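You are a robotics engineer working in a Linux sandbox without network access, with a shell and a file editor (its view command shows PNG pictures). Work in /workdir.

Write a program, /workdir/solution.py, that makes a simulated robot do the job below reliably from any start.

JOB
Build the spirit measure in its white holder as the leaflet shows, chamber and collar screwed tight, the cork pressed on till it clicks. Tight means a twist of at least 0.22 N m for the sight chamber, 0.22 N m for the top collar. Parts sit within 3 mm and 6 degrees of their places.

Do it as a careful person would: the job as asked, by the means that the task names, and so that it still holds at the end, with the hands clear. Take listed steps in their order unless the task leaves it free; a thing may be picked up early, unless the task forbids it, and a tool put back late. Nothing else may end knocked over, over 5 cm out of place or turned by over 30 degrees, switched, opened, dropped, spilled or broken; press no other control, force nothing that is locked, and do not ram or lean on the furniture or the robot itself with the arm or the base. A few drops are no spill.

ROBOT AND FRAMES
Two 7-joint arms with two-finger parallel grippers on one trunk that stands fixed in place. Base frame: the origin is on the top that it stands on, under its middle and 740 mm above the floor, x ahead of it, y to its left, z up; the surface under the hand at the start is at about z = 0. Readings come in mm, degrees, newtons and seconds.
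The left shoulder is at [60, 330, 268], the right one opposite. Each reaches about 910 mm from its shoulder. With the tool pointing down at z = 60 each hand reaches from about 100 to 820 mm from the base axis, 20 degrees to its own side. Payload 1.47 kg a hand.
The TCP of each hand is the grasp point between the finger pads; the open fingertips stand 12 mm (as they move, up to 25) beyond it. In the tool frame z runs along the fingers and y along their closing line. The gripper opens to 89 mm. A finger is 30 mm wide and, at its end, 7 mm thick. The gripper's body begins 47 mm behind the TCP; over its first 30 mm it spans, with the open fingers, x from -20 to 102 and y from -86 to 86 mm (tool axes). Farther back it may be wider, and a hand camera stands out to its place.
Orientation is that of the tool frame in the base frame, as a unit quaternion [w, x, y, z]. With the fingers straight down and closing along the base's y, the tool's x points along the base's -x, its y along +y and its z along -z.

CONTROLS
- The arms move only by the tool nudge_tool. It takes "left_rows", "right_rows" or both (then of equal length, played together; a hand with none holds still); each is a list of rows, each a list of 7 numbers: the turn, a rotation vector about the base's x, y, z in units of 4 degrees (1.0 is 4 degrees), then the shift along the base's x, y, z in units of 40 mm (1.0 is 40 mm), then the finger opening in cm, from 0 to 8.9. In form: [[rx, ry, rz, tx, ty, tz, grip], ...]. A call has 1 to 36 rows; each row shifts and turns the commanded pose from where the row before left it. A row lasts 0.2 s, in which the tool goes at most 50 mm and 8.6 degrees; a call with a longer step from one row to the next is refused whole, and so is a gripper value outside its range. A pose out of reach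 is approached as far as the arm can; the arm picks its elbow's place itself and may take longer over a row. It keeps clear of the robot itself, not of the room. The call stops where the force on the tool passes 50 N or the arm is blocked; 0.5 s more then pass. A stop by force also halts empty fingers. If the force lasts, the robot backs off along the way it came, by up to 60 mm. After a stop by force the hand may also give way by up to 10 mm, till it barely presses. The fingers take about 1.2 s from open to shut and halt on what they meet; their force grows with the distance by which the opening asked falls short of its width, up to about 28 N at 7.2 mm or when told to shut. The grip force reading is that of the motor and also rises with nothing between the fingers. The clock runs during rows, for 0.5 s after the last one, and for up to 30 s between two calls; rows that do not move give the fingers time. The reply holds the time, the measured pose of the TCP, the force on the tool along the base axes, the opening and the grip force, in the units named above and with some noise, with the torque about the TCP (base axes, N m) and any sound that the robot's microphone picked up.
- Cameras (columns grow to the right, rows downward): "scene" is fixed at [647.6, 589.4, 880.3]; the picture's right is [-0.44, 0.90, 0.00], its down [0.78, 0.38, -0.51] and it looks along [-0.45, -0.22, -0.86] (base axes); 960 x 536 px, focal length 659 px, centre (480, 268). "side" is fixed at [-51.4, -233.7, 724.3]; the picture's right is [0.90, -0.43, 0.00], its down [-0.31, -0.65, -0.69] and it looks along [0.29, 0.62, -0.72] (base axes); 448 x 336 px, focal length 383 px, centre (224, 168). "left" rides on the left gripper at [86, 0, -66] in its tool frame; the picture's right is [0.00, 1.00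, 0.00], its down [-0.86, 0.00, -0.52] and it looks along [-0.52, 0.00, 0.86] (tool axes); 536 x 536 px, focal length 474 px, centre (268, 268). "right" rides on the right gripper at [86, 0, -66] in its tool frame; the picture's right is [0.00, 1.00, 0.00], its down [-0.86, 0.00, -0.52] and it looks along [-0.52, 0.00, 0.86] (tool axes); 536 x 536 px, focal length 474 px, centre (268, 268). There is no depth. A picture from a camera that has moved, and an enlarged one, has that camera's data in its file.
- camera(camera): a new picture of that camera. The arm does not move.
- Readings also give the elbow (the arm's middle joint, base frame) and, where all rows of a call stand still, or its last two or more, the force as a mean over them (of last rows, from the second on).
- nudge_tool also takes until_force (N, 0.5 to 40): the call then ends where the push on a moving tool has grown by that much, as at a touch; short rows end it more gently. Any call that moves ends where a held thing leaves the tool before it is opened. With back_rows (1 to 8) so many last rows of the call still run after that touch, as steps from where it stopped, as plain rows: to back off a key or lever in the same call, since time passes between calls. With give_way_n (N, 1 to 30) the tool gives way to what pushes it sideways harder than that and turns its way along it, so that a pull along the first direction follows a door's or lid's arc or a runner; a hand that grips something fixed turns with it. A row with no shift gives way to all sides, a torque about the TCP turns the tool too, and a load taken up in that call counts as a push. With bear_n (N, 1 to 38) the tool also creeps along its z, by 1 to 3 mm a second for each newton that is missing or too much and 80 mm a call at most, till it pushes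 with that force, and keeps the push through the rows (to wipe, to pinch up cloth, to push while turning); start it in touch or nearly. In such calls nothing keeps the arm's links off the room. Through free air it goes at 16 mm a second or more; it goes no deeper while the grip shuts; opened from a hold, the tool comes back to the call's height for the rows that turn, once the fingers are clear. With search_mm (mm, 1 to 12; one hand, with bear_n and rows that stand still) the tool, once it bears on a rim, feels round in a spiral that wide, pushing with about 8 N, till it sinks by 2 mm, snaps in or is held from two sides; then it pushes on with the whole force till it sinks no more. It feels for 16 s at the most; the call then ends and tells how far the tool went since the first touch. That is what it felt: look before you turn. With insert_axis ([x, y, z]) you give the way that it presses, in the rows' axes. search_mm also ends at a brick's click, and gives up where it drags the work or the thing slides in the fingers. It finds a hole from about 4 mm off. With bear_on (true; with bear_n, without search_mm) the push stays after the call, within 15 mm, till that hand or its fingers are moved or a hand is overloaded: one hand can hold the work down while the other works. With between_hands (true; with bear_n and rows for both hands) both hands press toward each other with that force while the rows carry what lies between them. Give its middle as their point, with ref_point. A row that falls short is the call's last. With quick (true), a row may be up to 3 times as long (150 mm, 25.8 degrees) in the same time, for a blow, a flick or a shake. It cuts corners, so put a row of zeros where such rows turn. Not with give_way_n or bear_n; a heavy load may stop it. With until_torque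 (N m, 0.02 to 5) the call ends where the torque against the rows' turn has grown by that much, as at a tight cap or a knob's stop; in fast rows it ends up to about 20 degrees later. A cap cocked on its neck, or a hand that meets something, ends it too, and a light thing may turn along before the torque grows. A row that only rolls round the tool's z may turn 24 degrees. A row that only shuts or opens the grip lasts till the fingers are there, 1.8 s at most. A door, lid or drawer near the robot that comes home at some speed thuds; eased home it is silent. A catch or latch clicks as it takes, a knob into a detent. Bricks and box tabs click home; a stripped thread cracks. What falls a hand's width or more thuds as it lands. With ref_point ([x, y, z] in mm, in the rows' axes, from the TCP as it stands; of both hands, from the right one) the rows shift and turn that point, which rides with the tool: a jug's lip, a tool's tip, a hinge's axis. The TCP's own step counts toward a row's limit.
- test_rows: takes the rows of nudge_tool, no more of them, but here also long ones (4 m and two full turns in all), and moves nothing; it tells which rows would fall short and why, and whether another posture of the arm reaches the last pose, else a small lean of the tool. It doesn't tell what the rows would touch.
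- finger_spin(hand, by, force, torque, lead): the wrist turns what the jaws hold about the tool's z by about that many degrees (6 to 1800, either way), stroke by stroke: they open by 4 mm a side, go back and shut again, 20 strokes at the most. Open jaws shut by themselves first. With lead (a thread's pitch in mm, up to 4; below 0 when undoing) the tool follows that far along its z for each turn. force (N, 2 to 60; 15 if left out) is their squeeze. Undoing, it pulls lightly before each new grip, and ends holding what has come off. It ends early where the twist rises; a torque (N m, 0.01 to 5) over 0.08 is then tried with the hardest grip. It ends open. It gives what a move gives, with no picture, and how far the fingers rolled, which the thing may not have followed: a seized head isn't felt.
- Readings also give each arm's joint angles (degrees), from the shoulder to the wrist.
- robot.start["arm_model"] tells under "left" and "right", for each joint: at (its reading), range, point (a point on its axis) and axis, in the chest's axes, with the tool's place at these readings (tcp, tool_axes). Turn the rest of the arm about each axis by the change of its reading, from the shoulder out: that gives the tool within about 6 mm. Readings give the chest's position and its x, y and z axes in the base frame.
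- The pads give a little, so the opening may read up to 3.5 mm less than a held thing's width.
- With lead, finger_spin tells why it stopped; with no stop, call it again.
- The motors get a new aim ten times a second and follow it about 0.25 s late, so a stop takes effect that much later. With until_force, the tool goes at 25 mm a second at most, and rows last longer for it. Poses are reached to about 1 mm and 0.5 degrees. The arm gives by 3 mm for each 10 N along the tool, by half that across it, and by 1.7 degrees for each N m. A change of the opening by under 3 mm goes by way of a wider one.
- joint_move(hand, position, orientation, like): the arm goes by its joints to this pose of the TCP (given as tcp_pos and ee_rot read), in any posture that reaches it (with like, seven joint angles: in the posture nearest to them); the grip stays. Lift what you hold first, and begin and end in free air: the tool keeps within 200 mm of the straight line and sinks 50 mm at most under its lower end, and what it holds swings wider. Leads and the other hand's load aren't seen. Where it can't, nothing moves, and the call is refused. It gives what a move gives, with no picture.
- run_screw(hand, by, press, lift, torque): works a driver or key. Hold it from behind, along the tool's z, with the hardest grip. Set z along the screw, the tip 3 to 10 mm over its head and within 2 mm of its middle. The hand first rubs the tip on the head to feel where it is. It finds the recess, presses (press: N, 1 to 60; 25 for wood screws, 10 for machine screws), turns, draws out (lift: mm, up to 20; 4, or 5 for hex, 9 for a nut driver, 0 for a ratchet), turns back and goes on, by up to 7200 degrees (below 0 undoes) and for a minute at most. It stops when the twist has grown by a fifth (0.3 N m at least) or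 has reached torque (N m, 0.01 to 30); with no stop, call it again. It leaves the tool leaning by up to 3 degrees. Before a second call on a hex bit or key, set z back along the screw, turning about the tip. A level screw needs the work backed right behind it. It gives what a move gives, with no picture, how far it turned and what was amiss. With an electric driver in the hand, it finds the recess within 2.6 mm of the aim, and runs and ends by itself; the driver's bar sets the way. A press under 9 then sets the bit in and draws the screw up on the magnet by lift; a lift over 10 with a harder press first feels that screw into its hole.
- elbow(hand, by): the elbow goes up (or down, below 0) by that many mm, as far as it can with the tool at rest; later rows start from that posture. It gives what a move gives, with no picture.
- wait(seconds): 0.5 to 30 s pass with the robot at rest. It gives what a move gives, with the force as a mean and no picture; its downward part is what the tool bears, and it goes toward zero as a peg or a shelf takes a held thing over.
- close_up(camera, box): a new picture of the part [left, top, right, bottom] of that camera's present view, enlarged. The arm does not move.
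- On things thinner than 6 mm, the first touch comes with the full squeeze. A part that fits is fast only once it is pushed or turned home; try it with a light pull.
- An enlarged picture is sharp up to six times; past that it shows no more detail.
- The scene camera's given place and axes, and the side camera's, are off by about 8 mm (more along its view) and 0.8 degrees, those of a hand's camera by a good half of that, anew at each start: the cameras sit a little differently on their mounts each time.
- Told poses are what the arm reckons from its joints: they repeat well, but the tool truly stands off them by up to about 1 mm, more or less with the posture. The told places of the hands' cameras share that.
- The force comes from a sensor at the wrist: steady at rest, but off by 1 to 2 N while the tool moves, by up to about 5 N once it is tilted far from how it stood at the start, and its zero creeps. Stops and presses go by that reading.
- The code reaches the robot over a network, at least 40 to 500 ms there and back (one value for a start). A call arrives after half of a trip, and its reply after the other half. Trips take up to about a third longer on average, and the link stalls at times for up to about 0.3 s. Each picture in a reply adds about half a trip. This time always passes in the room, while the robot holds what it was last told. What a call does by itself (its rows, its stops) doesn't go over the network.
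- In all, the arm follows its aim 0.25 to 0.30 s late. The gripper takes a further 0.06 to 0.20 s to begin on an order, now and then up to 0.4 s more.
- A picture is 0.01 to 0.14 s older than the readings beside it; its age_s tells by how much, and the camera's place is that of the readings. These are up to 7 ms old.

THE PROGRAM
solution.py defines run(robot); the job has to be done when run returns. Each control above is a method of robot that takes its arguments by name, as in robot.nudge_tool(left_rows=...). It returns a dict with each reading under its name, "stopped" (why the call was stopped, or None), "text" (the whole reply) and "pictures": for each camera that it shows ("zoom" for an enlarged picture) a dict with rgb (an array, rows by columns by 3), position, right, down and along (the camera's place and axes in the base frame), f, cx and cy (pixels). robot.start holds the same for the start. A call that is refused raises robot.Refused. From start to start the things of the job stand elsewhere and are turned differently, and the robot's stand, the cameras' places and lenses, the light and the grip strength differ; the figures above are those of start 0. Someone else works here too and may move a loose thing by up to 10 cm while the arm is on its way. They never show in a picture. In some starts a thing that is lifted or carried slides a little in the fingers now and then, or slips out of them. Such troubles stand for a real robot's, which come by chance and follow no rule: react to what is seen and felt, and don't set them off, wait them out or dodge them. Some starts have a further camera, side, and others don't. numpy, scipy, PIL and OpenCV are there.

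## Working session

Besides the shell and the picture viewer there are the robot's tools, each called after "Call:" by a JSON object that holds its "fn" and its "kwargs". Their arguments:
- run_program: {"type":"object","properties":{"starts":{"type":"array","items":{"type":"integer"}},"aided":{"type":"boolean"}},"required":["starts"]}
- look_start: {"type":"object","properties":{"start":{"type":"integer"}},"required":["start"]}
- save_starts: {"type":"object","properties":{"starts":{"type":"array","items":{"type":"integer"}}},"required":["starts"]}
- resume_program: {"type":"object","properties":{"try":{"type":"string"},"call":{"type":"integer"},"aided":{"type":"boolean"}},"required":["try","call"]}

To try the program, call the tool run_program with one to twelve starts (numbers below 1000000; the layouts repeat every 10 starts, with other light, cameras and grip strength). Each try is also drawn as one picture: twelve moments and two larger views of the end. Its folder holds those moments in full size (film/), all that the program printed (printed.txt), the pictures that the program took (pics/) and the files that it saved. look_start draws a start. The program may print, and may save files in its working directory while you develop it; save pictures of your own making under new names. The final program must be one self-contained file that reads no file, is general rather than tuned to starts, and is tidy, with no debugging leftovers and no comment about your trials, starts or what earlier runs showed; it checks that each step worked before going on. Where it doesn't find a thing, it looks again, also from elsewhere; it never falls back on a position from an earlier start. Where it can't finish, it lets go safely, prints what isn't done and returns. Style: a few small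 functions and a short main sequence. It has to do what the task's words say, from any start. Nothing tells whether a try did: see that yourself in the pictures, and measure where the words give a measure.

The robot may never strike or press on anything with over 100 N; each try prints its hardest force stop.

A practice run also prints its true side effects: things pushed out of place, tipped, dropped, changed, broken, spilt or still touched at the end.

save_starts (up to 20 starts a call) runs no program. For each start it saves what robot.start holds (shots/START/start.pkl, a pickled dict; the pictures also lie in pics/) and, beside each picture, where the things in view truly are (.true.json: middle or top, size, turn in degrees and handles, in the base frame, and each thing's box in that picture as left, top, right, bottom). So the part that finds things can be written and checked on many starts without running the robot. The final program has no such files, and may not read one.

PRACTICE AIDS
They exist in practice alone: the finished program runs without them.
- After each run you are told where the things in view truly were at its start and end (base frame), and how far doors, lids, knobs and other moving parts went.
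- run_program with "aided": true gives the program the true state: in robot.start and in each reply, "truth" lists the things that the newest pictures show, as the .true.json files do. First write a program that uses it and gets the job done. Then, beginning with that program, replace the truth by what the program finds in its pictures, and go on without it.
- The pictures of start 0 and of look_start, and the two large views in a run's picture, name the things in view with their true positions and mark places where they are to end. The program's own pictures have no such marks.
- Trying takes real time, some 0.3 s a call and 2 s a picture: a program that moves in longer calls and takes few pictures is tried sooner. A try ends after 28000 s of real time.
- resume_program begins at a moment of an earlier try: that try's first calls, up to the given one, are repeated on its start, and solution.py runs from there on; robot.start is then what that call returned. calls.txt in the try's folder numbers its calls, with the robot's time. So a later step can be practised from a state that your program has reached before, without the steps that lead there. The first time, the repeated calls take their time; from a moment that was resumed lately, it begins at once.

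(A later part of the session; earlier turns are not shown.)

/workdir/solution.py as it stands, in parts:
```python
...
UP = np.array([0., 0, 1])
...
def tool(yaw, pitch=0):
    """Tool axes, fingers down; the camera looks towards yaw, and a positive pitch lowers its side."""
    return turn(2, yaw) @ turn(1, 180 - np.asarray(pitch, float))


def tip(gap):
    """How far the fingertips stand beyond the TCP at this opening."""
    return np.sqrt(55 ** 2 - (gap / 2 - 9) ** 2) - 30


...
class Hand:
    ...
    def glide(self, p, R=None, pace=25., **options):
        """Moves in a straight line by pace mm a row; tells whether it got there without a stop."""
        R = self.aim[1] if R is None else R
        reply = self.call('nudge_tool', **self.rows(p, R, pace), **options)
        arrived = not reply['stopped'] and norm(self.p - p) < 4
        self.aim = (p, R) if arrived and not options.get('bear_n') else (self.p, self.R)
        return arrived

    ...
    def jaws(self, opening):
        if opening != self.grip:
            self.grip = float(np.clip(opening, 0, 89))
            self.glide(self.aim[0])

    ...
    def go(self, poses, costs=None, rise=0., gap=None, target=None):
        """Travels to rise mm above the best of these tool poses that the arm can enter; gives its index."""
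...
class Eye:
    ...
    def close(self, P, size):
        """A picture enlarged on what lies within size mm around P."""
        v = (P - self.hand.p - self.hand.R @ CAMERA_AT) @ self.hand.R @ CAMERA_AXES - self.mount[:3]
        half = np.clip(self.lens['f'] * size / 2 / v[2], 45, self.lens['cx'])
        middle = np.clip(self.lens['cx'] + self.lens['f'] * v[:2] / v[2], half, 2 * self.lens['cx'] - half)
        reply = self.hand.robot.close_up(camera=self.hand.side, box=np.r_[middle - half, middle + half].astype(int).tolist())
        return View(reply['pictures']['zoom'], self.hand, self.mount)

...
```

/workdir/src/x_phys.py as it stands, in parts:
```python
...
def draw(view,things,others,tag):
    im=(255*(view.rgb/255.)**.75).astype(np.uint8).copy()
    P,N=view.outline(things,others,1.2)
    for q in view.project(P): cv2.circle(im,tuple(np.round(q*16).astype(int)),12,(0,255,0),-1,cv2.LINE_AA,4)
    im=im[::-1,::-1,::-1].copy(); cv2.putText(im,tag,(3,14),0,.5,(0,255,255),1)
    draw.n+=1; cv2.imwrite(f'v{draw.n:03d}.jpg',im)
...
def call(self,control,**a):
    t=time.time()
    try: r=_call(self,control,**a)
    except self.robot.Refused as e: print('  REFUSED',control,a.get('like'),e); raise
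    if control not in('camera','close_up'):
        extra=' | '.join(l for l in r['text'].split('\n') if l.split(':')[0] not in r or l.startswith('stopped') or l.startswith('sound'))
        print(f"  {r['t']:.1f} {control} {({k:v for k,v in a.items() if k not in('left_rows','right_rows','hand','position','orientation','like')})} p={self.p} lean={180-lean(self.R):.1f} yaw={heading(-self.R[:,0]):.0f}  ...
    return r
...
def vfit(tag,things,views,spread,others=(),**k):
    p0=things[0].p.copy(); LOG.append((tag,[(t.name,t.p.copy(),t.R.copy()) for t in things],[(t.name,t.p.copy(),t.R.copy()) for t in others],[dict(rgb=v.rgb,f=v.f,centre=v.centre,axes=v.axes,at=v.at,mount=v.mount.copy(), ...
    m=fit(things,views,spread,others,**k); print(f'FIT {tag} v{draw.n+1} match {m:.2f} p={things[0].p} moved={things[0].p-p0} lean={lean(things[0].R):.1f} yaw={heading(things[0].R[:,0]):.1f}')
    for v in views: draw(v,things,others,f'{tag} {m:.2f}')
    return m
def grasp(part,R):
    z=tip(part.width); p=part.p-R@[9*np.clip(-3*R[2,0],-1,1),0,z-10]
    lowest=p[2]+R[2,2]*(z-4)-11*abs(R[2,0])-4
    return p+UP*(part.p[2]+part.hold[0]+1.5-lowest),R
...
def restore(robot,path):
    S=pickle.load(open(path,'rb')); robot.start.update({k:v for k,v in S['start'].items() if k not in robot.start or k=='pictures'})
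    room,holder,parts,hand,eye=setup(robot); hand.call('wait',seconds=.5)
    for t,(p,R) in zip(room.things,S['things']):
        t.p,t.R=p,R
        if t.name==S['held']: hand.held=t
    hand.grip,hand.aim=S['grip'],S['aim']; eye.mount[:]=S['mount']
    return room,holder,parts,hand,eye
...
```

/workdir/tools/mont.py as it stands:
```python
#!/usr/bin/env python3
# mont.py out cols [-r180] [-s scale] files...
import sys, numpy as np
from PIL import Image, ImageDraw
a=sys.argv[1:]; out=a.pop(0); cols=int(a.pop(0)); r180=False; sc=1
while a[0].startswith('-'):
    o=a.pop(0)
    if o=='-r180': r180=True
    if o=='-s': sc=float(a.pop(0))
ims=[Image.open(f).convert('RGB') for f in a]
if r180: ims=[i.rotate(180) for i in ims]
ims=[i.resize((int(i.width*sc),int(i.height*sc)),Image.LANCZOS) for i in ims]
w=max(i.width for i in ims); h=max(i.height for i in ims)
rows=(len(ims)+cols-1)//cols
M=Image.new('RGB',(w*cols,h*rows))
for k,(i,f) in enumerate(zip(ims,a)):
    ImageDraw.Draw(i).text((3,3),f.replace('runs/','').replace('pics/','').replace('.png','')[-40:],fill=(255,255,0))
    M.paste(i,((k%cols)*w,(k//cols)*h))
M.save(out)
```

View /tmp/m1.jpg

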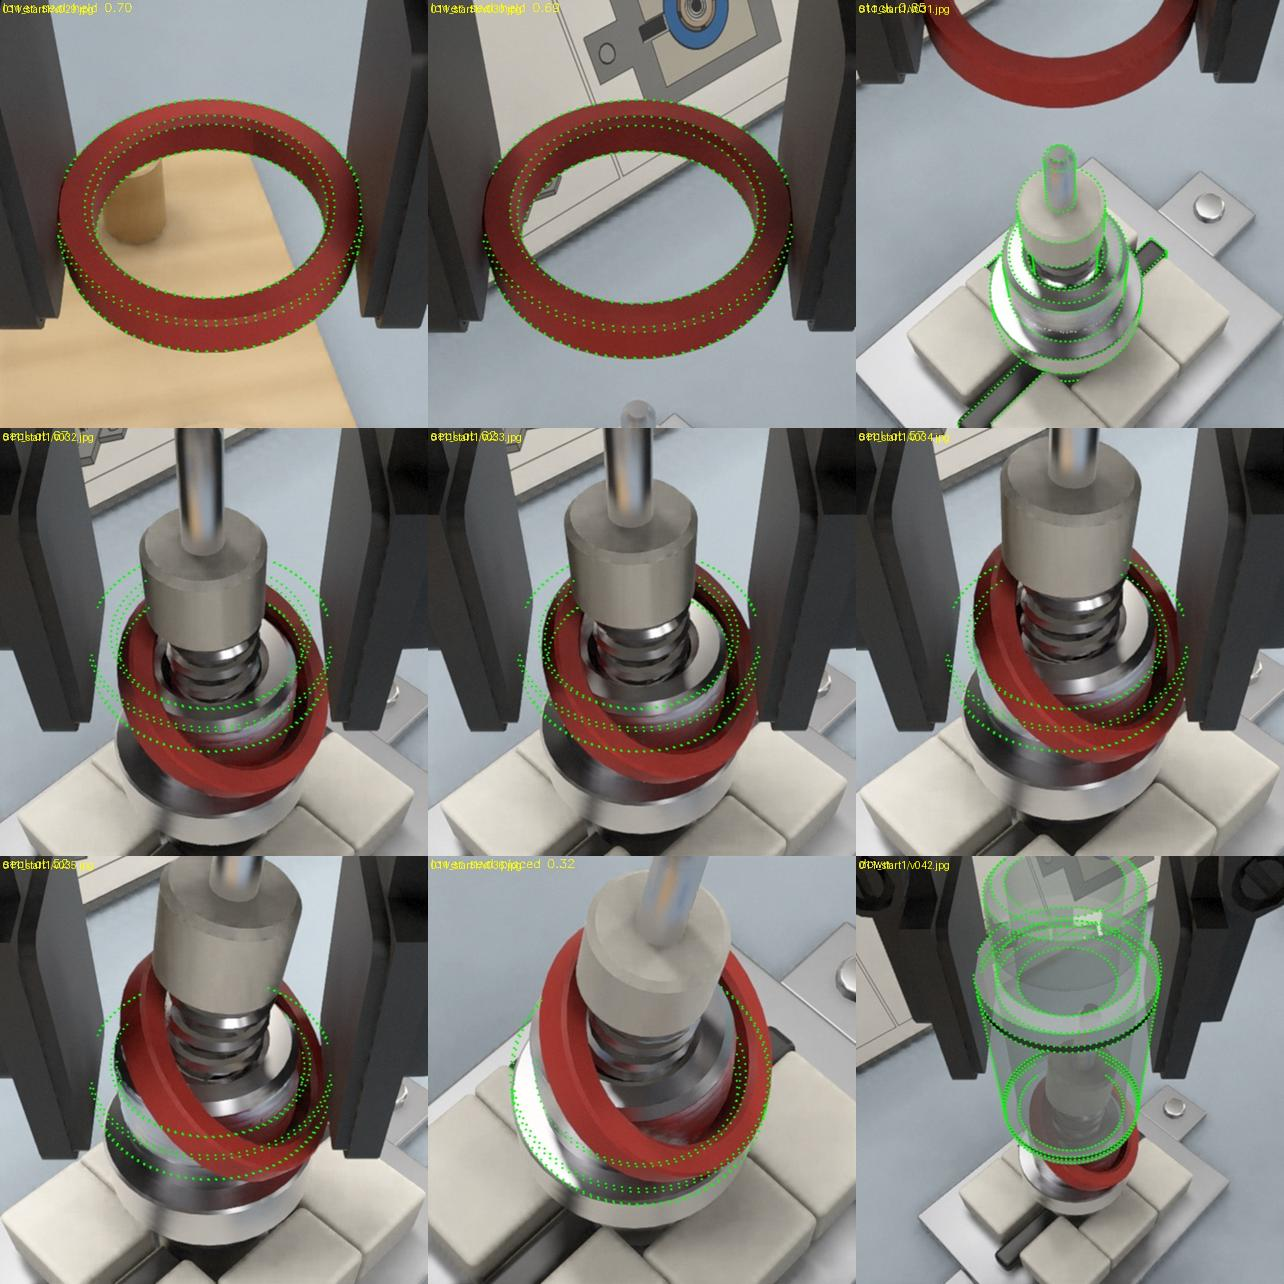

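```bash
cd /workdir; grep -n STATE runs/011_start1/printed.txt; sed -n 70,110p runs/011_start1/calls.txt | cut -c1-150
cat > src/y2.py <<'E'
def run(robot):
    room,holder,parts,hand,eye=restore(robot,'/workdir/runs/011_start1/state_done2.pkl'); D=[]
    part=parts[3]; R=tool(-15); hand.jaws(56); hand.go([grasp(part,R)],None,30,56,part)
    def shot(tag):
        v=eye.close(part.middle,56); D.append((tag,v.rgb,v.f,v.centre,v.axes,v.at,hand.p,hand.R,hand.gap,part.p,eye.mount)); draw(v,[part],[],tag+' %.1f'%hand.gap)
    try:
        vfit('seal',[part],[eye.close(part.middle,60)],[2,2,0,0,0,0])
        p,R=grasp(part,R); hand.glide(p,R,6,until_force=4); shot('open')
        hand.jaws(35.6); shot('shut'); hand.call('wait',seconds=2); shot('shut'); hand.held=part
        hand.glide(p+UP*12,pace=3); shot('lift')
        for i in range(3):
            hand.glide(p+UP*50); hand.glide(p+UP*12,pace=3,until_force=4); hand.call('wait',seconds=3)
        shot('moved')
        for g in (32.4,29,25,29,32.4,35.6):
            hand.jaws(g); hand.call('wait',seconds=1); shot('jaws')
    finally:
        pickle.dump(D,open('seal.pkl','wb'))
E
cat src/[a-f]_*.py src/x_phys.py src/y2.py > solution.py
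```

```text
31:STATE over0 t 50.4
39:STATE done0 t 59.4
57:STATE over1 t 82.6
64:STATE done1 t 90.5
82:STATE over2 t 112.2
89:STATE done2 t 121.3
107:STATE over3 t 143.1
121:STATE done3 t 160.2
139:STATE over4 t 184.2
146:STATE on4 t 191.1
307:STATE done4 t 281.1
70 109.3 s test_rows
71 109.8 s close_up
72 110.4 s close_up
73 112.2 s nudge_tool
74 117.9 s nudge_tool
75 119.7 s nudge_tool
76 121.3 s nudge_tool
77 121.7 s close_up
78 122.3 s camera
79 124.1 s nudge_tool
80 126.8 s joint_move
81 127.3 s test_rows
82 127.7 s close_up
83 129.6 s nudge_tool
84 130.1 s close_up
85 132.4 s nudge_tool
86 134.0 s nudge_tool
87 135.6 s nudge_tool
88 137.1 s nudge_tool
89 137.5 s close_up
90 139.7 s joint_move
91 140.1 s test_rows
92 140.6 s close_up
93 141.4 s close_up
94 143.1 s nudge_tool
95 147.1 s nudge_tool
96 148.3 s nudge_tool
97 148.7 s close_up
98 150.8 s nudge_tool
99 151.3 s close_up
100 153.7 s nudge_tool
101 154.1 s close_up
102 156.4 s nudge_tool
103 156.8 s close_up
104 158.6 s nudge_tool
105 160.2 s nudge_tool
106 160.6 s close_up
107 161.4 s camera
108 163.3 s nudge_tool
109 166.0 s joint_move
110 166.4 s test_rows
```

Call:
{"fn": "resume_program", "kwargs": {"try": "011_start1", "call": 78, "aided": true}}

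```text
start 1: the program ran to its end; ended at 192 s after 41 calls; force stops 0; side effects: none; picture: runs/012_start1/film.png
truly, at the start (base frame, mm): valve body middle [99.0, 578.0, 30.0], turned -36.0 degrees; valve spring middle [357.0, 609.0, 13.0], turned -84.0 degrees; plunger middle [362.0, 548.0, 25.0], turned 141.0 degrees; chamber seal middle [214.0, 677.0, 21.0], turned 0.0 degrees; chamber seal middle [214.0, 597.0, 21.0], turned 0.0 degrees; size ring middle [192.0, 466.0, 6.0], turned 9.0 degrees; sight chamber middle [308.0, 305.0, 34.0], turned -45.0 degrees; top collar middle [228.0, 280.0, 27.0], turned 27.0 degrees; bottle cork middle [336.0, 214.0, 13.0], turned -36.0 degrees; shaker leaflet middle [559.0, -130.0, 133.0], turned -90.0 degrees; shaker mat middle [255.0, 85.0, 3.0], turned -90.0 degrees; drying board middle [254.0, 637.0, 16.0], turned -90.0 degrees; small shaker middle [250.0, -103.0, 68.0], turned -90.0 degrees; linen organiser middle [152.0, 960.0, 18.0], turned -180.0 degrees; divider middle [380.0, 795.0, 34.0], turned 180.0 degrees; measure leaflet middle [522.0, 441.0, 133.0], turned -94.0 degrees
truly, at the end (base frame, mm): valve body middle [311.0, 451.0, 36.0], turned -90.0 degrees; valve spring middle [304.0, 451.0, 65.0], turned -99.0 degrees; plunger middle [305.0, 451.0, 83.0], turned 127.0 degrees; chamber seal middle [214.0, 677.0, 21.0], turned 0.0 degrees; chamber seal middle [213.0, 597.0, 21.0], turned -3.0 degrees; size ring middle [192.0, 466.0, 6.0], turned 9.0 degrees; sight chamber middle [308.0, 305.0, 34.0], turned -45.0 degrees; top collar middle [228.0, 280.0, 27.0], turned 27.0 degrees; bottle cork middle [336.0, 214.0, 13.0], turned -36.0 degrees; drying board middle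 [254.0, 637.0, 16.0], turned -90.0 degrees; divider middle [380.0, 795.0, 34.0], turned 180.0 degrees; divider rest middle [380.0, 795.0, 10.0], turned 180.0 degrees; measure leaflet middle [522.0, 441.0, 133.0], turned -94.0 degrees; straw cup middle [513.0, 800.0, 35.0], turned 0.0 degrees; linen organiser middle [152.0, 960.0, 18.0], turned -180.0 degrees; grip block middle [335.0, -330.0, 61.0], turned -90.0 degrees

  144.2 nudge_tool {'until_force': 4} p=[213.7 596.3  51.3] lean=0.2 yaw=-15 gap=35.2 g=0.0 F=[-0.3  0.3  0.2] T=[-0.04 -0.04 -0.01]   
  148.1 wait {'seconds': 3} p=[213.6 596.3  51.3] lean=0.2 yaw=-15 gap=35.2 g=0.0 F=[-0.2  0.5 -0.2] T=[-0.08 -0.03 -0.02]   
  149.4 nudge_tool {} p=[214.1 596.4  89.4] lean=0.3 yaw=-15 gap=35.2 g=0.0 F=[ 0.2  0.2 -0.1] T=[-0.02  0.   -0.02]   
  153.0 nudge_tool {'until_force': 4} p=[213.5 596.7  51.7] lean=0.1 yaw=-15 gap=35.2 g=0.0 F=[ 0.   0.1 -0.1] T=[-0.03  0.   -0.01]   
  156.9 wait {'seconds': 3} p=[213.6 596.8  51.9] lean=0.2 yaw=-15 gap=35.2 g=0.1 F=[0.2 0.1 0.1] T=[-0.02  0.03  0.  ]   
  158.2 nudge_tool {} p=[214.1 596.8  89.7] lean=0.3 yaw=-15 gap=35.2 g=0.0 F=[-0.3  0.2 -0.1] T=[-0.03 -0.07 -0.02]   
  161.8 nudge_tool {'until_force': 4} p=[213.9 596.5  51.7] lean=0.1 yaw=-15 gap=35.2 g=0.0 F=[ 0.   0.3 -0.3] T=[-0.04 -0.01 -0.01]   
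  165.7 wait {'seconds': 3} p=[213.9 596.6  51.9] lean=0.2 yaw=-15 gap=35.2 g=0.0 F=[-0.3  0.   0.2] T=[-0.02 -0.05 -0.01]   
  168.0 nudge_tool {} p=[213.9 596.6  51.8] lean=0.2 yaw=-15 gap=32.0 g=0.0 F=[-0.1 -0.1  0. ] T=[ 0.   -0.04 -0.01]   
  169.9 wait {'seconds': 1} p=[214.  596.6  51.8] lean=0.2 yaw=-15 gap=32.0 g=0.1 F=[-0.4  0.   0.1] T=[-0.01 -0.07  0.  ]   
  172.3 nudge_tool {} p=[213.9 596.6  51.8] lean=0.2 yaw=-15 gap=29.2 g=0.1 F=[-0.1  0.2  0. ] T=[-0.04 -0.02 -0.01]   
  174.2 wait {'seconds': 1} p=[213.9 596.6  51.8] lean=0.2 yaw=-15 gap=29.2 g=0.1 F=[-0.2  0.3  0. ] T=[-0.06 -0.04 -0.01]   
  176.2 nudge_tool {} p=[213.9 596.6  51.8] lean=0.2 yaw=-15 gap=25.2 g=0.1 F=[-0.2  0.3  0. ] T=[-0.06 -0.04 -0.01]   
  178.2 wait {'seconds': 1} p=[213.9 596.6  51.8] lean=0.2 yaw=-15 gap=25.2 g=0.1 F=[-0.1  0.4  0.1] T=[-0.07 -0.03 -0.01]   
  180.4 nudge_tool {} p=[213.9 596.6  51.7] lean=0.2 yaw=-15 gap=29.2 g=0.0 F=[-0.1  0.3  0.2] T=[-0.05 -0.02 -0.01]   
  182.3 wait {'seconds': 1} p=[213.9 596.6  51.7] lean=0.2 yaw=-15 gap=29.2 g=0.1 F=[-0.1  0.3  0.1] T=[-0.06 -0.03 -0.01]   
  184.6 nudge_tool {} p=[213.9 596.6  51.7] lean=0.2 yaw=-15 gap=32.0 g=0.1 F=[-0.3  0.4  0.2] T=[-0.08 -0.05 -0.01]   
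  186.5 wait {'seconds': 1} p=[213.9 596.6  51.7] lean=0.2 yaw=-15 gap=32.0 g=0.1 F=[-0.3  0.1  0. ] T=[-0.03 -0.05 -0.01]   
  188.8 nudge_tool {} p=[213.9 596.6  51.6] lean=0.2 yaw=-15 gap=35.2 g=0.2 F=[-0.3  0.1  0. ] T=[-0.04 -0.05 -0.01]   
  190.7 wait {'seconds': 1} p=[213.9 596.6  51.6] lean=0.2 yaw=-15 gap=35.2 g=0.0 F=[-0.2  0.3  0.1] T=[-0.07 -0.03 -0.01]
```

```bash
cd /workdir; head -18 runs/012_start1/printed.txt | cut -c1-250; python3 tools/mont.py /tmp/m1.jpg 3 -s 0.8 runs/012_start1/v00[1-6].jpg
```

```text
  124.0 wait {'seconds': 0.5} p=[304.6 450.9 175. ] lean=0.9 yaw=-60 gap=36.0 g=0.1 F=[-0.3  0.2 -0.1] T=[-0.04 -0.05  0.  ]   
  125.6 nudge_tool {} p=[304.6 450.9 175. ] lean=0.9 yaw=-60 gap=56.0 g=0.2 F=[-0.2  0.3 -0.1] T=[-0.05 -0.04 -0.01]   
  127.4 joint_move {} p=[214.  597.1  68.3] lean=0.1 yaw=-15 gap=56.0 g=0.0 F=[-0.2  0.3  0. ] T=[-0.05 -0.04 -0.01] q=[-60. -13.   0. 161.   0.  32. 105.] like [-60. -13.  -0. 161.  -0.  32. 105.]  
FIT seal v1 match 0.63 p=[213.83 596.89  18.  ] moved=[-0.17 -0.11 -0.  ] lean=0.0 yaw=0.0
  130.7 nudge_tool {'until_force': 4} p=[214.5 597.2  38.4] lean=0.1 yaw=-15 gap=56.0 g=0.0 F=[-0.2  0.2 -0.1] T=[-0.04 -0.02 -0.01]   
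  133.2 nudge_tool {} p=[214.5 597.2  38.7] lean=0.2 yaw=-15 gap=36.4 g=1.1 F=[-0.1  0.1  0.4] T=[-0.04  0.01  0.  ]   
  136.7 wait {'seconds': 2} p=[214.5 597.2  38.6] lean=0.2 yaw=-15 gap=37.2 g=5.0 F=[0.  0.3 0.1] T=[-0.04  0.03  0.  ]   
  138.7 nudge_tool {} p=[214.5 597.3  40.9] lean=0.2 yaw=-15 gap=35.2 g=0.4 F=[-0.1  0.1 -0.4] T=[-0.01 -0.01 -0.01]  stopped in row 3 (left hand): the held thing left the tool; the commanded pose is now the measured one stopped in row 3 (left hand):
  140.7 nudge_tool {} p=[213.9 596.5  89.3] lean=0.3 yaw=-15 gap=35.6 g=0.7 F=[-0.5  0.5 -0.1] T=[-0.07 -0.07 -0.01]   
  144.2 nudge_tool {'until_force': 4} p=[213.7 596.3  51.3] lean=0.2 yaw=-15 gap=35.2 g=0.0 F=[-0.3  0.3  0.2] T=[-0.04 -0.04 -0.01]   
  148.1 wait {'seconds': 3} p=[213.6 596.3  51.3] lean=0.2 yaw=-15 gap=35.2 g=0.0 F=[-0.2  0.5 -0.2] T=[-0.08 -0.03 -0.02]   
  149.4 nudge_tool {} p=[214.1 596.4  89.4] lean=0.3 yaw=-15 gap=35.2 g=0.0 F=[ 0.2  0.2 -0.1] T=[-0.02  0.   -0.02]   
  153.0 nudge_tool {'until_force': 4} p=[213.5 596.7  51.7] lean=0.1 yaw=-15 gap=35.2 g=0.0 F=[ 0.   0.1 -0.1] T=[-0.03  0.   -0.01]   
  156.9 wait {'seconds': 3} p=[213.6 596.8  51.9] lean=0.2 yaw=-15 gap=35.2 g=0.1 F=[0.2 0.1 0.1] T=[-0.02  0.03  0.  ]   
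  158.2 nudge_tool {} p=[214.1 596.8  89.7] lean=0.3 yaw=-15 gap=35.2 g=0.0 F=[-0.3  0.2 -0.1] T=[-0.03 -0.07 -0.02]   
  161.8 nudge_tool {'until_force': 4} p=[213.9 596.5  51.7] lean=0.1 yaw=-15 gap=35.2 g=0.0 F=[ 0.   0.3 -0.3] T=[-0.04 -0.01 -0.01]   
  165.7 wait {'seconds': 3} p=[213.9 596.6  51.9] lean=0.2 yaw=-15 gap=35.2 g=0.0 F=[-0.3  0.   0.2] T=[-0.02 -0.05 -0.01]   
  168.0 nudge_tool {} p=[213.9 596.6  51.8] lean=0.2 yaw=-15 gap=32.0 g=0.0 F=[-0.1 -0.1  0. ] T=[ 0.   -0.04 -0.01]   
```

View /tmp/m1.jpg

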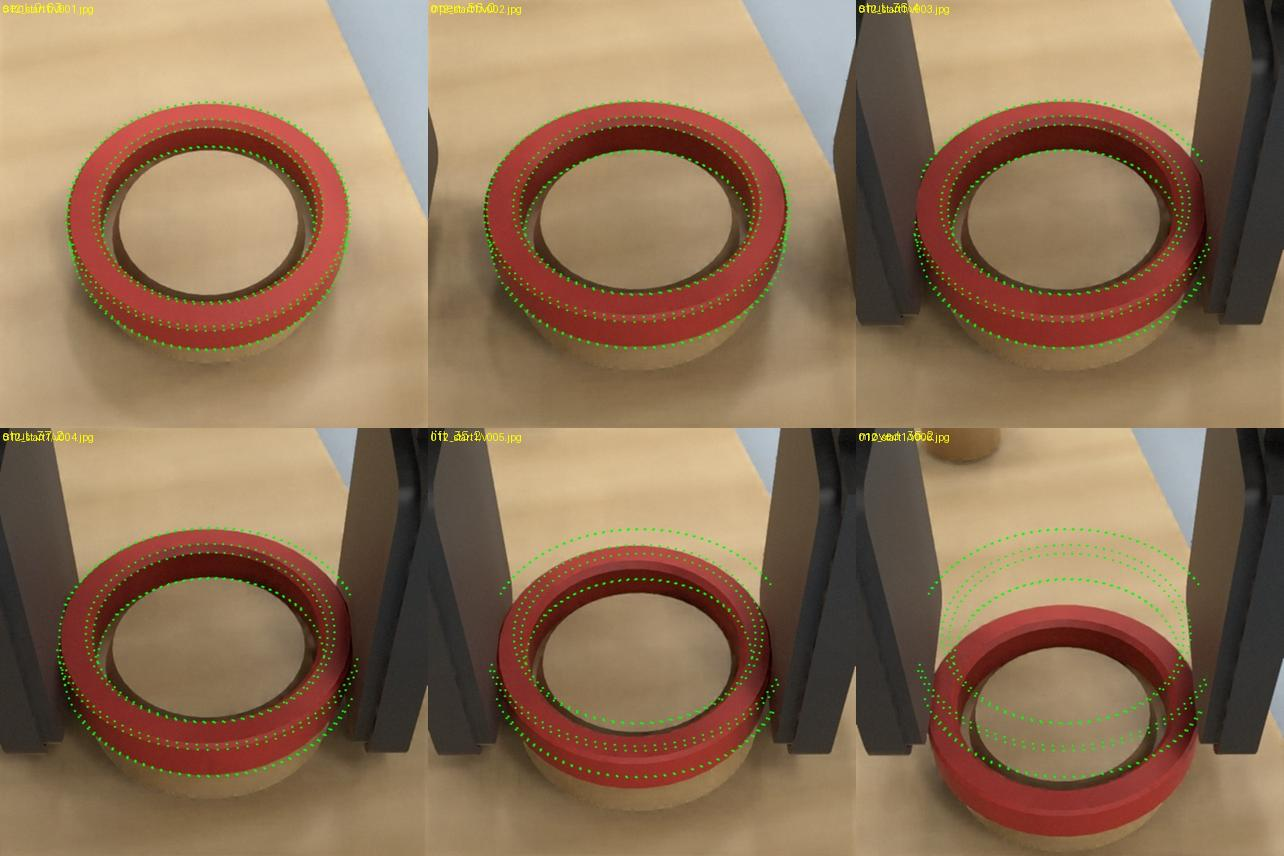

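```bash
cd /workdir; cat > src/y2.py <<'E'
def run(robot):
    room,holder,parts,hand,eye=restore(robot,'/workdir/runs/011_start1/state_done2.pkl'); D=[]
    part=parts[3]; R=tool(-15); hand.jaws(50); hand.go([grasp(part,R)],None,20,50,part)
    def shot(tag):
        v=eye.close(hand.p-UP*20,64); D.append((tag,v.rgb,v.f,v.centre,v.axes,v.at,hand.p,hand.R,hand.gap,part.p,eye.mount)); draw(v,[part],[],tag+' %.1f t%.0f'%(hand.gap,hand.t))
    try:
        for g,more in ((37.6,()),(36,()),(35,(31,)),(35,(27,))):
            print('TRIAL',g,more)
            part.p=np.array([213.9,597,18]); part.R=np.eye(3)
            if vfit('seal',[part],[eye.close(part.middle,60)],[2,2,0,0,0,0])<.45: break
            p=part.p+UP*(tip(36)-6.3); hand.glide(p,R,6,until_force=4)
            hand.jaws(g); hand.held=part
            for i in range(3): hand.call('wait',seconds=.5)
            while not hand.glide(p+UP*9,pace=3): pass
            for m in more: hand.jaws(m)
            for i in range(3):
                shot('hold')
                for j in range(3): hand.call('wait',seconds=1)
            if more: hand.jaws(g)
            hand.glide(p+UP*1,pace=3); hand.held=None; hand.jaws(50); hand.glide(p+UP*20)
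    finally:
        pickle.dump(D,open('seal.pkl','wb'))
E
cat src/[a-f]_*.py src/x_phys.py src/y2.py > solution.py
```

```text
(no output)
```

Call:
{"fn": "resume_program", "kwargs": {"try": "011_start1", "call": 78, "aided": true}}

```text
start 1: the program ran to its end; ended at 268 s after 96 calls; force stops 0; side effects: none; picture: runs/013_start1/film.png
truly, at the start (base frame, mm): valve body middle [99.0, 578.0, 30.0], turned -36.0 degrees; valve spring middle [357.0, 609.0, 13.0], turned -84.0 degrees; plunger middle [362.0, 548.0, 25.0], turned 141.0 degrees; chamber seal middle [214.0, 677.0, 21.0], turned 0.0 degrees; chamber seal middle [214.0, 597.0, 21.0], turned 0.0 degrees; size ring middle [192.0, 466.0, 6.0], turned 9.0 degrees; sight chamber middle [308.0, 305.0, 34.0], turned -45.0 degrees; top collar middle [228.0, 280.0, 27.0], turned 27.0 degrees; bottle cork middle [336.0, 214.0, 13.0], turned -36.0 degrees; shaker leaflet middle [559.0, -130.0, 133.0], turned -90.0 degrees; shaker mat middle [255.0, 85.0, 3.0], turned -90.0 degrees; drying board middle [254.0, 637.0, 16.0], turned -90.0 degrees; small shaker middle [250.0, -103.0, 68.0], turned -90.0 degrees; linen organiser middle [152.0, 960.0, 18.0], turned -180.0 degrees; divider middle [380.0, 795.0, 34.0], turned 180.0 degrees; measure leaflet middle [522.0, 441.0, 133.0], turned -94.0 degrees
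truly, at the end (base frame, mm): valve body middle [311.0, 451.0, 36.0], turned -90.0 degrees; valve spring middle [304.0, 451.0, 65.0], turned -99.0 degrees; plunger middle [305.0, 451.0, 83.0], turned 127.0 degrees; chamber seal middle [215.0, 676.0, 21.0], turned -1.0 degrees; chamber seal middle [214.0, 596.0, 21.0], turned -4.0 degrees; size ring middle [192.0, 466.0, 6.0], turned 9.0 degrees; sight chamber middle [308.0, 305.0, 34.0], turned -45.0 degrees; top collar middle [228.0, 280.0, 27.0], turned 27.0 degrees; bottle cork middle [336.0, 214.0, 13.0], turned -36.0 degrees; drying board middle [255.0, 636.0, 16.0], turned -91.0 degrees; divider middle [380.0, 795.0, 34.0], turned 180.0 degrees; divider rest middle [380.0, 795.0, 10.0], turned 180.0 degrees; measure leaflet middle [522.0, 441.0, 133.0], turned -94.0 degrees; straw cup middle [513.0, 800.0, 35.0], turned 0.0 degrees; linen organiser middle [152.0, 960.0, 18.0], turned -180.0 degrees; grip block middle [335.0, -330.0, 61.0], turned -90.0 degrees
=0.0
  234.2 nudge_tool {'until_force': 4} p=[213.1 596.1  35.5] lean=0.0 yaw=-15 gap=50.0 g=0.0 F=[-0.4  0.  -0.1] T=[ 0.   -0.07 -0.02]   
  235.5 nudge_tool {} p=[213.2 596.1  35.6] lean=0.0 yaw=-15 gap=35.2 g=0.5 F=[-0.5  0.5  0. ] T=[-0.03 -0.09 -0.02]   
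  236.9 wait {'seconds': 0.5} p=[213.1 596.   35.6] lean=0.0 yaw=-15 gap=35.6 g=1.3 F=[-0.4 -0.1  0.2] T=[-0.01 -0.05 -0.01]   
  238.3 wait {'seconds': 0.5} p=[213.1 596.1  35.6] lean=0.0 yaw=-15 gap=36.8 g=4.5 F=[-0.4  0.   0.2] T=[ 0.01 -0.07 -0.01]   
  239.8 wait {'seconds': 0.5} p=[213.1 596.   35.5] lean=0.0 yaw=-15 gap=36.4 g=3.8 F=[-0.6 -0.6  1.6] T=[ 0.   -0.03  0.  ]   
  241.3 nudge_tool {} p=[213.1 595.6  43.7] lean=0.0 yaw=-15 gap=35.2 g=0.6 F=[-0.6  0.2 -0.4] T=[-0.05 -0.09 -0.01]   
  243.2 nudge_tool {} p=[212.9 595.9  45.3] lean=0.1 yaw=-15 gap=31.2 g=11.7 F=[-0.5  0.1  1.8] T=[-0.03 -0.07  0.02]   
  245.7 wait {'seconds': 1} p=[213.2 595.7  44.8] lean=0.1 yaw=-15 gap=28.4 g=2.9 F=[-0.5  0.2  1. ] T=[ 0.01 -0.12  0.  ]   
  247.7 wait {'seconds': 1} p=[213.4 595.7  44.5] lean=0.1 yaw=-15 gap=28.0 g=2.3 F=[-0.4  0.7  0.8] T=[ 0.01 -0.11 -0.01]   
  249.6 wait {'seconds': 1} p=[213.4 595.6  44.5] lean=0.1 yaw=-15 gap=28.0 g=1.9 F=[-0.6  0.4  0.5] T=[ 0.01 -0.11 -0.01]   
  252.0 wait {'seconds': 1} p=[213.4 595.6  44.5] lean=0.1 yaw=-15 gap=28.0 g=2.9 F=[-0.6  0.4  0.7] T=[ 0.01 -0.11  0.  ]   
  254.0 wait {'seconds': 1} p=[213.4 595.6  44.5] lean=0.1 yaw=-15 gap=28.0 g=2.4 F=[-0.4  0.3  0.7] T=[ 0.   -0.08  0.  ]   
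  255.9 wait {'seconds': 1} p=[213.4 595.6  44.5] lean=0.1 yaw=-15 gap=28.0 g=2.7 F=[-0.4  0.4  0.6] T=[-0.01 -0.07 -0.01]   
  258.4 wait {'seconds': 1} p=[213.4 595.6  44.5] lean=0.1 yaw=-15 gap=28.0 g=2.5 F=[-0.5  0.4  0.6] T=[-0.02 -0.08  0.  ]   
  260.3 wait {'seconds': 1} p=[213.4 595.6  44.5] lean=0.1 yaw=-15 gap=28.0 g=2.9 F=[-0.3  0.2  0.2] T=[ 0.02 -0.07  0.  ]   
  262.2 wait {'seconds': 1} p=[213.4 595.6  44.5] lean=0.1 yaw=-15 gap=28.0 g=2.8 F=[-0.2  0.4  0.2] T=[-0.03 -0.06 -0.01]   
  263.5 nudge_tool {} p=[213.3 595.5  44.4] lean=0.2 yaw=-15 gap=35.6 g=0.9 F=[-0.2  0.2 -0.2] T=[-0.02 -0.04  0.  ]   
  265.0 nudge_tool {} p=[213.8 596.3  37.5] lean=0.2 yaw=-15 gap=37.6 g=5.3 F=[-1.2 -1.1  4.4] T=[-0.08 -0.04 -0.02]   
  267.1 nudge_tool {} p=[213.7 596.2  37.4] lean=0.2 yaw=-15 gap=49.6 g=0.2 F=[-0.4  0.1 -0.4] T=[-0.02 -0.06 -0.02]   
  268.2 nudge_tool {} p=[213.3 595.7  54.7] lean=0.1 yaw=-15 gap=49.6 g=0.1 F=[-0.6  0.1 -0.4] T=[-0.01 -0.1  -0.01]
```

```bash
cd /workdir; sed -e 's/lean=[0-9.]* yaw=[-0-9]*//; s/T=\[[^]]*\]//' runs/013_start1/printed.txt | cut -c1-170; python3 tools/mont.py /tmp/m1.jpg 4 -s 0.65 runs/013_start1/v0*.jpg
```

```text
  124.0 wait {'seconds': 0.5} p=[304.6 450.9 175. ]  gap=36.0 g=0.1 F=[-0.2  0.1  0.1]    
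  125.6 nudge_tool {} p=[304.6 450.9 175. ]  gap=50.0 g=0.2 F=[-0.2 -0.1  0. ]    
  127.4 joint_move {} p=[214.  597.3  58.5]  gap=50.0 g=0.0 F=[-0.2  0.2 -0.3]  q=[-58. -11.  -2. 161.  -0.  30. 105.] like [-60. -11.  -0. 161.  -0.  29. 105.]  
TRIAL 37.6 ()
FIT seal v1 match 0.60 p=[213.89 596.96  18.  ] moved=[-0.01 -0.04 -0.  ] .0
  130.3 nudge_tool {'until_force': 4} p=[214.2 597.   36.4]  gap=50.0 g=0.2 F=[-0.2  0.  -0.4]    
  131.9 nudge_tool {} p=[214.2 597.   36.5]  gap=37.2 g=0.3 F=[-0.2  0.2  0.3]    
  133.3 wait {'seconds': 0.5} p=[214.2 597.   36.5]  gap=38.0 g=1.7 F=[-0.1  0.4  0. ]    
  134.7 wait {'seconds': 0.5} p=[214.2 596.9  36.5]  gap=38.0 g=2.1 F=[-0.1  0.4  0. ]    
  136.1 wait {'seconds': 0.5} p=[214.2 596.9  36.5]  gap=38.0 g=1.9 F=[0.  0.1 0. ]    
  137.7 nudge_tool {} p=[214.1 596.4  45.1]  gap=37.6 g=0.4 F=[-0.2  0.1 -0.3]    
  140.2 wait {'seconds': 1} p=[214.1 596.5  45. ]  gap=37.6 g=0.4 F=[ 0.   0.4 -0.4]    
  142.3 wait {'seconds': 1} p=[214.1 596.4  45. ]  gap=37.6 g=0.3 F=[-0.2  0.3 -0.4]    
  144.2 wait {'seconds': 1} p=[214.1 596.5  45. ]  gap=37.2 g=0.5 F=[-0.2  0.2 -0.2]    
  146.7 wait {'seconds': 1} p=[214.1 596.5  45. ]  gap=37.6 g=0.9 F=[-0.3  0.3 -0.3]    
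  148.6 wait {'seconds': 1} p=[214.1 596.5  45. ]  gap=37.6 g=0.8 F=[-0.2  0.3 -0.3]    
  150.5 wait {'seconds': 1} p=[214.1 596.4  45. ]  gap=37.6 g=0.0 F=[ 0.   0.1 -0.1]    
  153.0 wait {'seconds': 1} p=[214.1 596.5  45. ]  gap=37.6 g=0.9 F=[ 0.   0.4 -0.2]    
  155.0 wait {'seconds': 1} p=[214.1 596.5  45. ]  gap=37.6 g=0.2 F=[-0.1  0.  -0.1]    
  156.9 wait {'seconds': 1} p=[214.1 596.5  45. ]  gap=37.6 g=0.4 F=[-0.2  0.4 -0.1]    
  158.4 nudge_tool {} p=[214.  596.9  37.5]  gap=37.6 g=0.5 F=[0.  0.4 0. ]    
  159.7 nudge_tool {} p=[214.  596.9  37.5]  gap=50.4 g=0.0 F=[-0.3  0.2 -0.2]    
  160.9 nudge_tool {} p=[213.6 596.1  56.2]  gap=50.4 g=0.1 F=[ 0.2  0.2 -0.1]    
TRIAL 36 ()
FIT seal v5 match 0.58 p=[214.05 596.82  18.  ] moved=[ 0.15 -0.18 -0.  ] .0
  163.3 nudge_tool {'until_force': 4} p=[213.9 597.   36.4]  gap=50.4 g=0.0 F=[0.  0.1 0. ]    
  164.8 nudge_tool {} p=[213.9 597.   36.5]  gap=36.8 g=1.0 F=[0.1 0.3 0.2]    
  166.2 wait {'seconds': 0.5} p=[213.9 597.   36.5]  gap=38.0 g=3.5 F=[-0.1  0.2  0.1]    
  167.6 wait {'seconds': 0.5} p=[213.9 597.   36.6]  gap=36.0 g=0.3 F=[ 0.2  0.3 -0.2]    
  169.1 wait {'seconds': 0.5} p=[213.9 597.   36.6]  gap=37.2 g=2.9 F=[0.1 0.1 0.1]    
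  170.6 nudge_tool {} p=[214.7 596.5  45.4]  gap=36.4 g=0.5 F=[-0.1  0.2 -0.2]    
  173.1 wait {'seconds': 1} p=[214.7 596.6  45.4]  gap=36.4 g=1.1 F=[0.  0.4 0. ]    
  175.1 wait {'seconds': 1} p=[214.7 596.5  45.3]  gap=36.4 g=1.2 F=[-0.7 -0.3  1.8]    
  177.0 wait {'seconds': 1} p=[214.7 596.6  45.3]  gap=36.4 g=1.4 F=[-0.4 -0.2  0.8]    
  179.5 wait {'seconds': 1} p=[214.7 596.5  45.4]  gap=36.8 g=2.1 F=[-0.4  0.1  0.5]    
  181.4 wait {'seconds': 1} p=[214.7 596.5  45.3]  gap=36.8 g=1.3 F=[-0.2  0.4  0.4]    
  183.3 wait {'seconds': 1} p=[214.7 596.5  45.3]  gap=36.8 g=2.4 F=[-0.2  0.2 -0.2]    
  185.8 wait {'seconds': 1} p=[214.7 596.6  45.3]  gap=36.8 g=1.8 F=[-0.5  0.1  0. ]    
  187.8 wait {'seconds': 1} p=[214.7 596.6  45.4]  gap=36.4 g=0.5 F=[-0.4  0.5 -0.2]    
  189.7 wait {'seconds': 1} p=[214.7 596.5  45.5]  gap=36.8 g=1.9 F=[-0.3  0.5 -0.3]    
  191.2 nudge_tool {} p=[214.6 596.7  39. ]  gap=38.0 g=4.5 F=[-1.2 -1.3  5.1]    
  193.2 nudge_tool {} p=[214.6 596.6  39.1]  gap=49.6 g=0.1 F=[-0.3  0.2  0.1]    
  194.4 nudge_tool {} p=[214.5 597.3  55.8]  gap=49.6 g=0.1 F=[-0.4  0.3 -0.1]    
TRIAL 35 (31,)
FIT seal v9 match 0.67 p=[215.32 596.45  18.  ] moved=[ 1.42 -0.55 -0.  ] .0
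  196.8 nudge_tool {'until_force': 4} p=[215.5 596.7  36.4]  gap=49.6 g=0.0 F=[-0.3  0.7  0. ]    
  198.4 nudge_tool {} p=[215.4 596.3  36.1]  gap=34.8 g=1.0 F=[-0.5  0.2 -0.1]    
  199.8 wait {'seconds': 0.5} p=[215.4 596.3  36.1]  gap=34.8 g=0.6 F=[-0.4  0.3 -0.2]    
  201.3 wait {'seconds': 0.5} p=[215.4 596.3  36.1]  gap=35.6 g=2.2 F=[-0.5  0.6  0.2]    
  202.7 wait {'seconds': 0.5} p=[215.4 596.3  36.1]  gap=35.6 g=1.6 F=[-0.6  0.4 -0.1]    
  204.2 nudge_tool {} p=[215.1 596.2  45.2]  gap=35.2 g=1.3 F=[-0.6  0.2 -0.3]    
  205.8 nudge_tool {} p=[215.2 596.3  45.4]  gap=32.8 g=3.8 F=[-1.1  0.5  0.8]    
  208.4 wait {'seconds': 1} p=[215.1 596.2  45.4]  gap=32.4 g=3.3 F=[-1.1 -0.3  0.9]    
  210.3 wait {'seconds': 1} p=[215.1 596.2  45.3]  gap=32.4 g=3.1 F=[-0.6 -0.4  0.7]    
  212.2 wait {'seconds': 1} p=[215.2 596.2  45.2]  gap=32.0 g=2.4 F=[-0.5  0.1  0.6]    
  214.8 wait {'seconds': 1} p=[215.2 596.2  45.2]  gap=32.0 g=1.9 F=[-0.6 -0.1  0. ]    
  216.7 wait {'seconds': 1} p=[215.2 596.2  45.2]  gap=32.0 g=2.4 F=[-0.7 -0.2  0.5]    
  218.6 wait {'seconds': 1} p=[215.2 596.2  45.2]  gap=32.0 g=1.8 F=[-0.6  0.   0.4]    
  221.2 wait {'seconds': 1} p=[215.2 596.2  45.2]  gap=32.0 g=1.8 F=[-0.8 -0.1  0.4]    
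  223.1 wait {'seconds': 1} p=[215.2 596.2  45.2]  gap=32.0 g=2.2 F=[-0.5  0.   0.1]    
  225.0 wait {'seconds': 1} p=[215.2 596.2  45.2]  gap=32.0 g=1.7 F=[-0.7  0.2  0.4]    
  226.7 nudge_tool {} p=[215.2 596.2  45.2]  gap=35.2 g=0.4 F=[-0.4  0.2 -0.2]    
  229.0 nudge_tool {} p=[214.6 596.5  36.8]  gap=35.6 g=1.7 F=[0.3 0.1 0.9]    
  230.6 nudge_tool {} p=[215.2 596.3  36.6]  gap=50.0 g=0.0 F=[-0.4  0.1 -0.2]    
  231.7 nudge_tool {} p=[214.8 595.7  54.8]  gap=50.0 g=0.1 F=[-0.5 -0.2 -0.7]    
TRIAL 35 (27,)
FIT seal v13 match 0.58 p=[213.75 596.19  18.  ] moved=[-0.15 -0.81 -0.  ] .0
  234.2 nudge_tool {'until_force': 4} p=[213.1 596.1  35.5]  gap=50.0 g=0.0 F=[-0.4  0.  -0.1]    
  235.5 nudge_tool {} p=[213.2 596.1  35.6]  gap=35.2 g=0.5 F=[-0.5  0.5  0. ]    
  236.9 wait {'seconds': 0.5} p=[213.1 596.   35.6]  gap=35.6 g=1.3 F=[-0.4 -0.1  0.2]    
  238.3 wait {'seconds': 0.5} p=[213.1 596.1  35.6]  gap=36.8 g=4.5 F=[-0.4  0.   0.2]    
  239.8 wait {'seconds': 0.5} p=[213.1 596.   35.5]  gap=36.4 g=3.8 F=[-0.6 -0.6  1.6]    
  241.3 nudge_tool {} p=[213.1 595.6  43.7]  gap=35.2 g=0.6 F=[-0.6  0.2 -0.4]    
  243.2 nudge_tool {} p=[212.9 595.9  45.3]  gap=31.2 g=11.7 F=[-0.5  0.1  1.8]    
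  245.7 wait {'seconds': 1} p=[213.2 595.7  44.8]  gap=28.4 g=2.9 F=[-0.5  0.2  1. ]    
  247.7 wait {'seconds': 1} p=[213.4 595.7  44.5]  gap=28.0 g=2.3 F=[-0.4  0.7  0.8]    
  249.6 wait {'seconds': 1} p=[213.4 595.6  44.5]  gap=28.0 g=1.9 F=[-0.6  0.4  0.5]    
  252.0 wait {'seconds': 1} p=[213.4 595.6  44.5]  gap=28.0 g=2.9 F=[-0.6  0.4  0.7]    
  254.0 wait {'seconds': 1} p=[213.4 595.6  44.5]  gap=28.0 g=2.4 F=[-0.4  0.3  0.7]    
  255.9 wait {'seconds': 1} p=[213.4 595.6  44.5]  gap=28.0 g=2.7 F=[-0.4  0.4  0.6]    
  258.4 wait {'seconds': 1} p=[213.4 595.6  44.5]  gap=28.0 g=2.5 F=[-0.5  0.4  0.6]    
  260.3 wait {'seconds': 1} p=[213.4 595.6  44.5]  gap=28.0 g=2.9 F=[-0.3  0.2  0.2]    
  262.2 wait {'seconds': 1} p=[213.4 595.6  44.5]  gap=28.0 g=2.8 F=[-0.2  0.4  0.2]    
  263.5 nudge_tool {} p=[213.3 595.5  44.4]  gap=35.6 g=0.9 F=[-0.2  0.2 -0.2]    
  265.0 nudge_tool {} p=[213.8 596.3  37.5]  gap=37.6 g=5.3 F=[-1.2 -1.1  4.4]    
  267.1 nudge_tool {} p=[213.7 596.2  37.4]  gap=49.6 g=0.2 F=[-0.4  0.1 -0.4]    
  268.2 nudge_tool {} p=[213.3 595.7  54.7]  gap=49.6 g=0.1 F=[-0.6  0.1 -0.4]    
```

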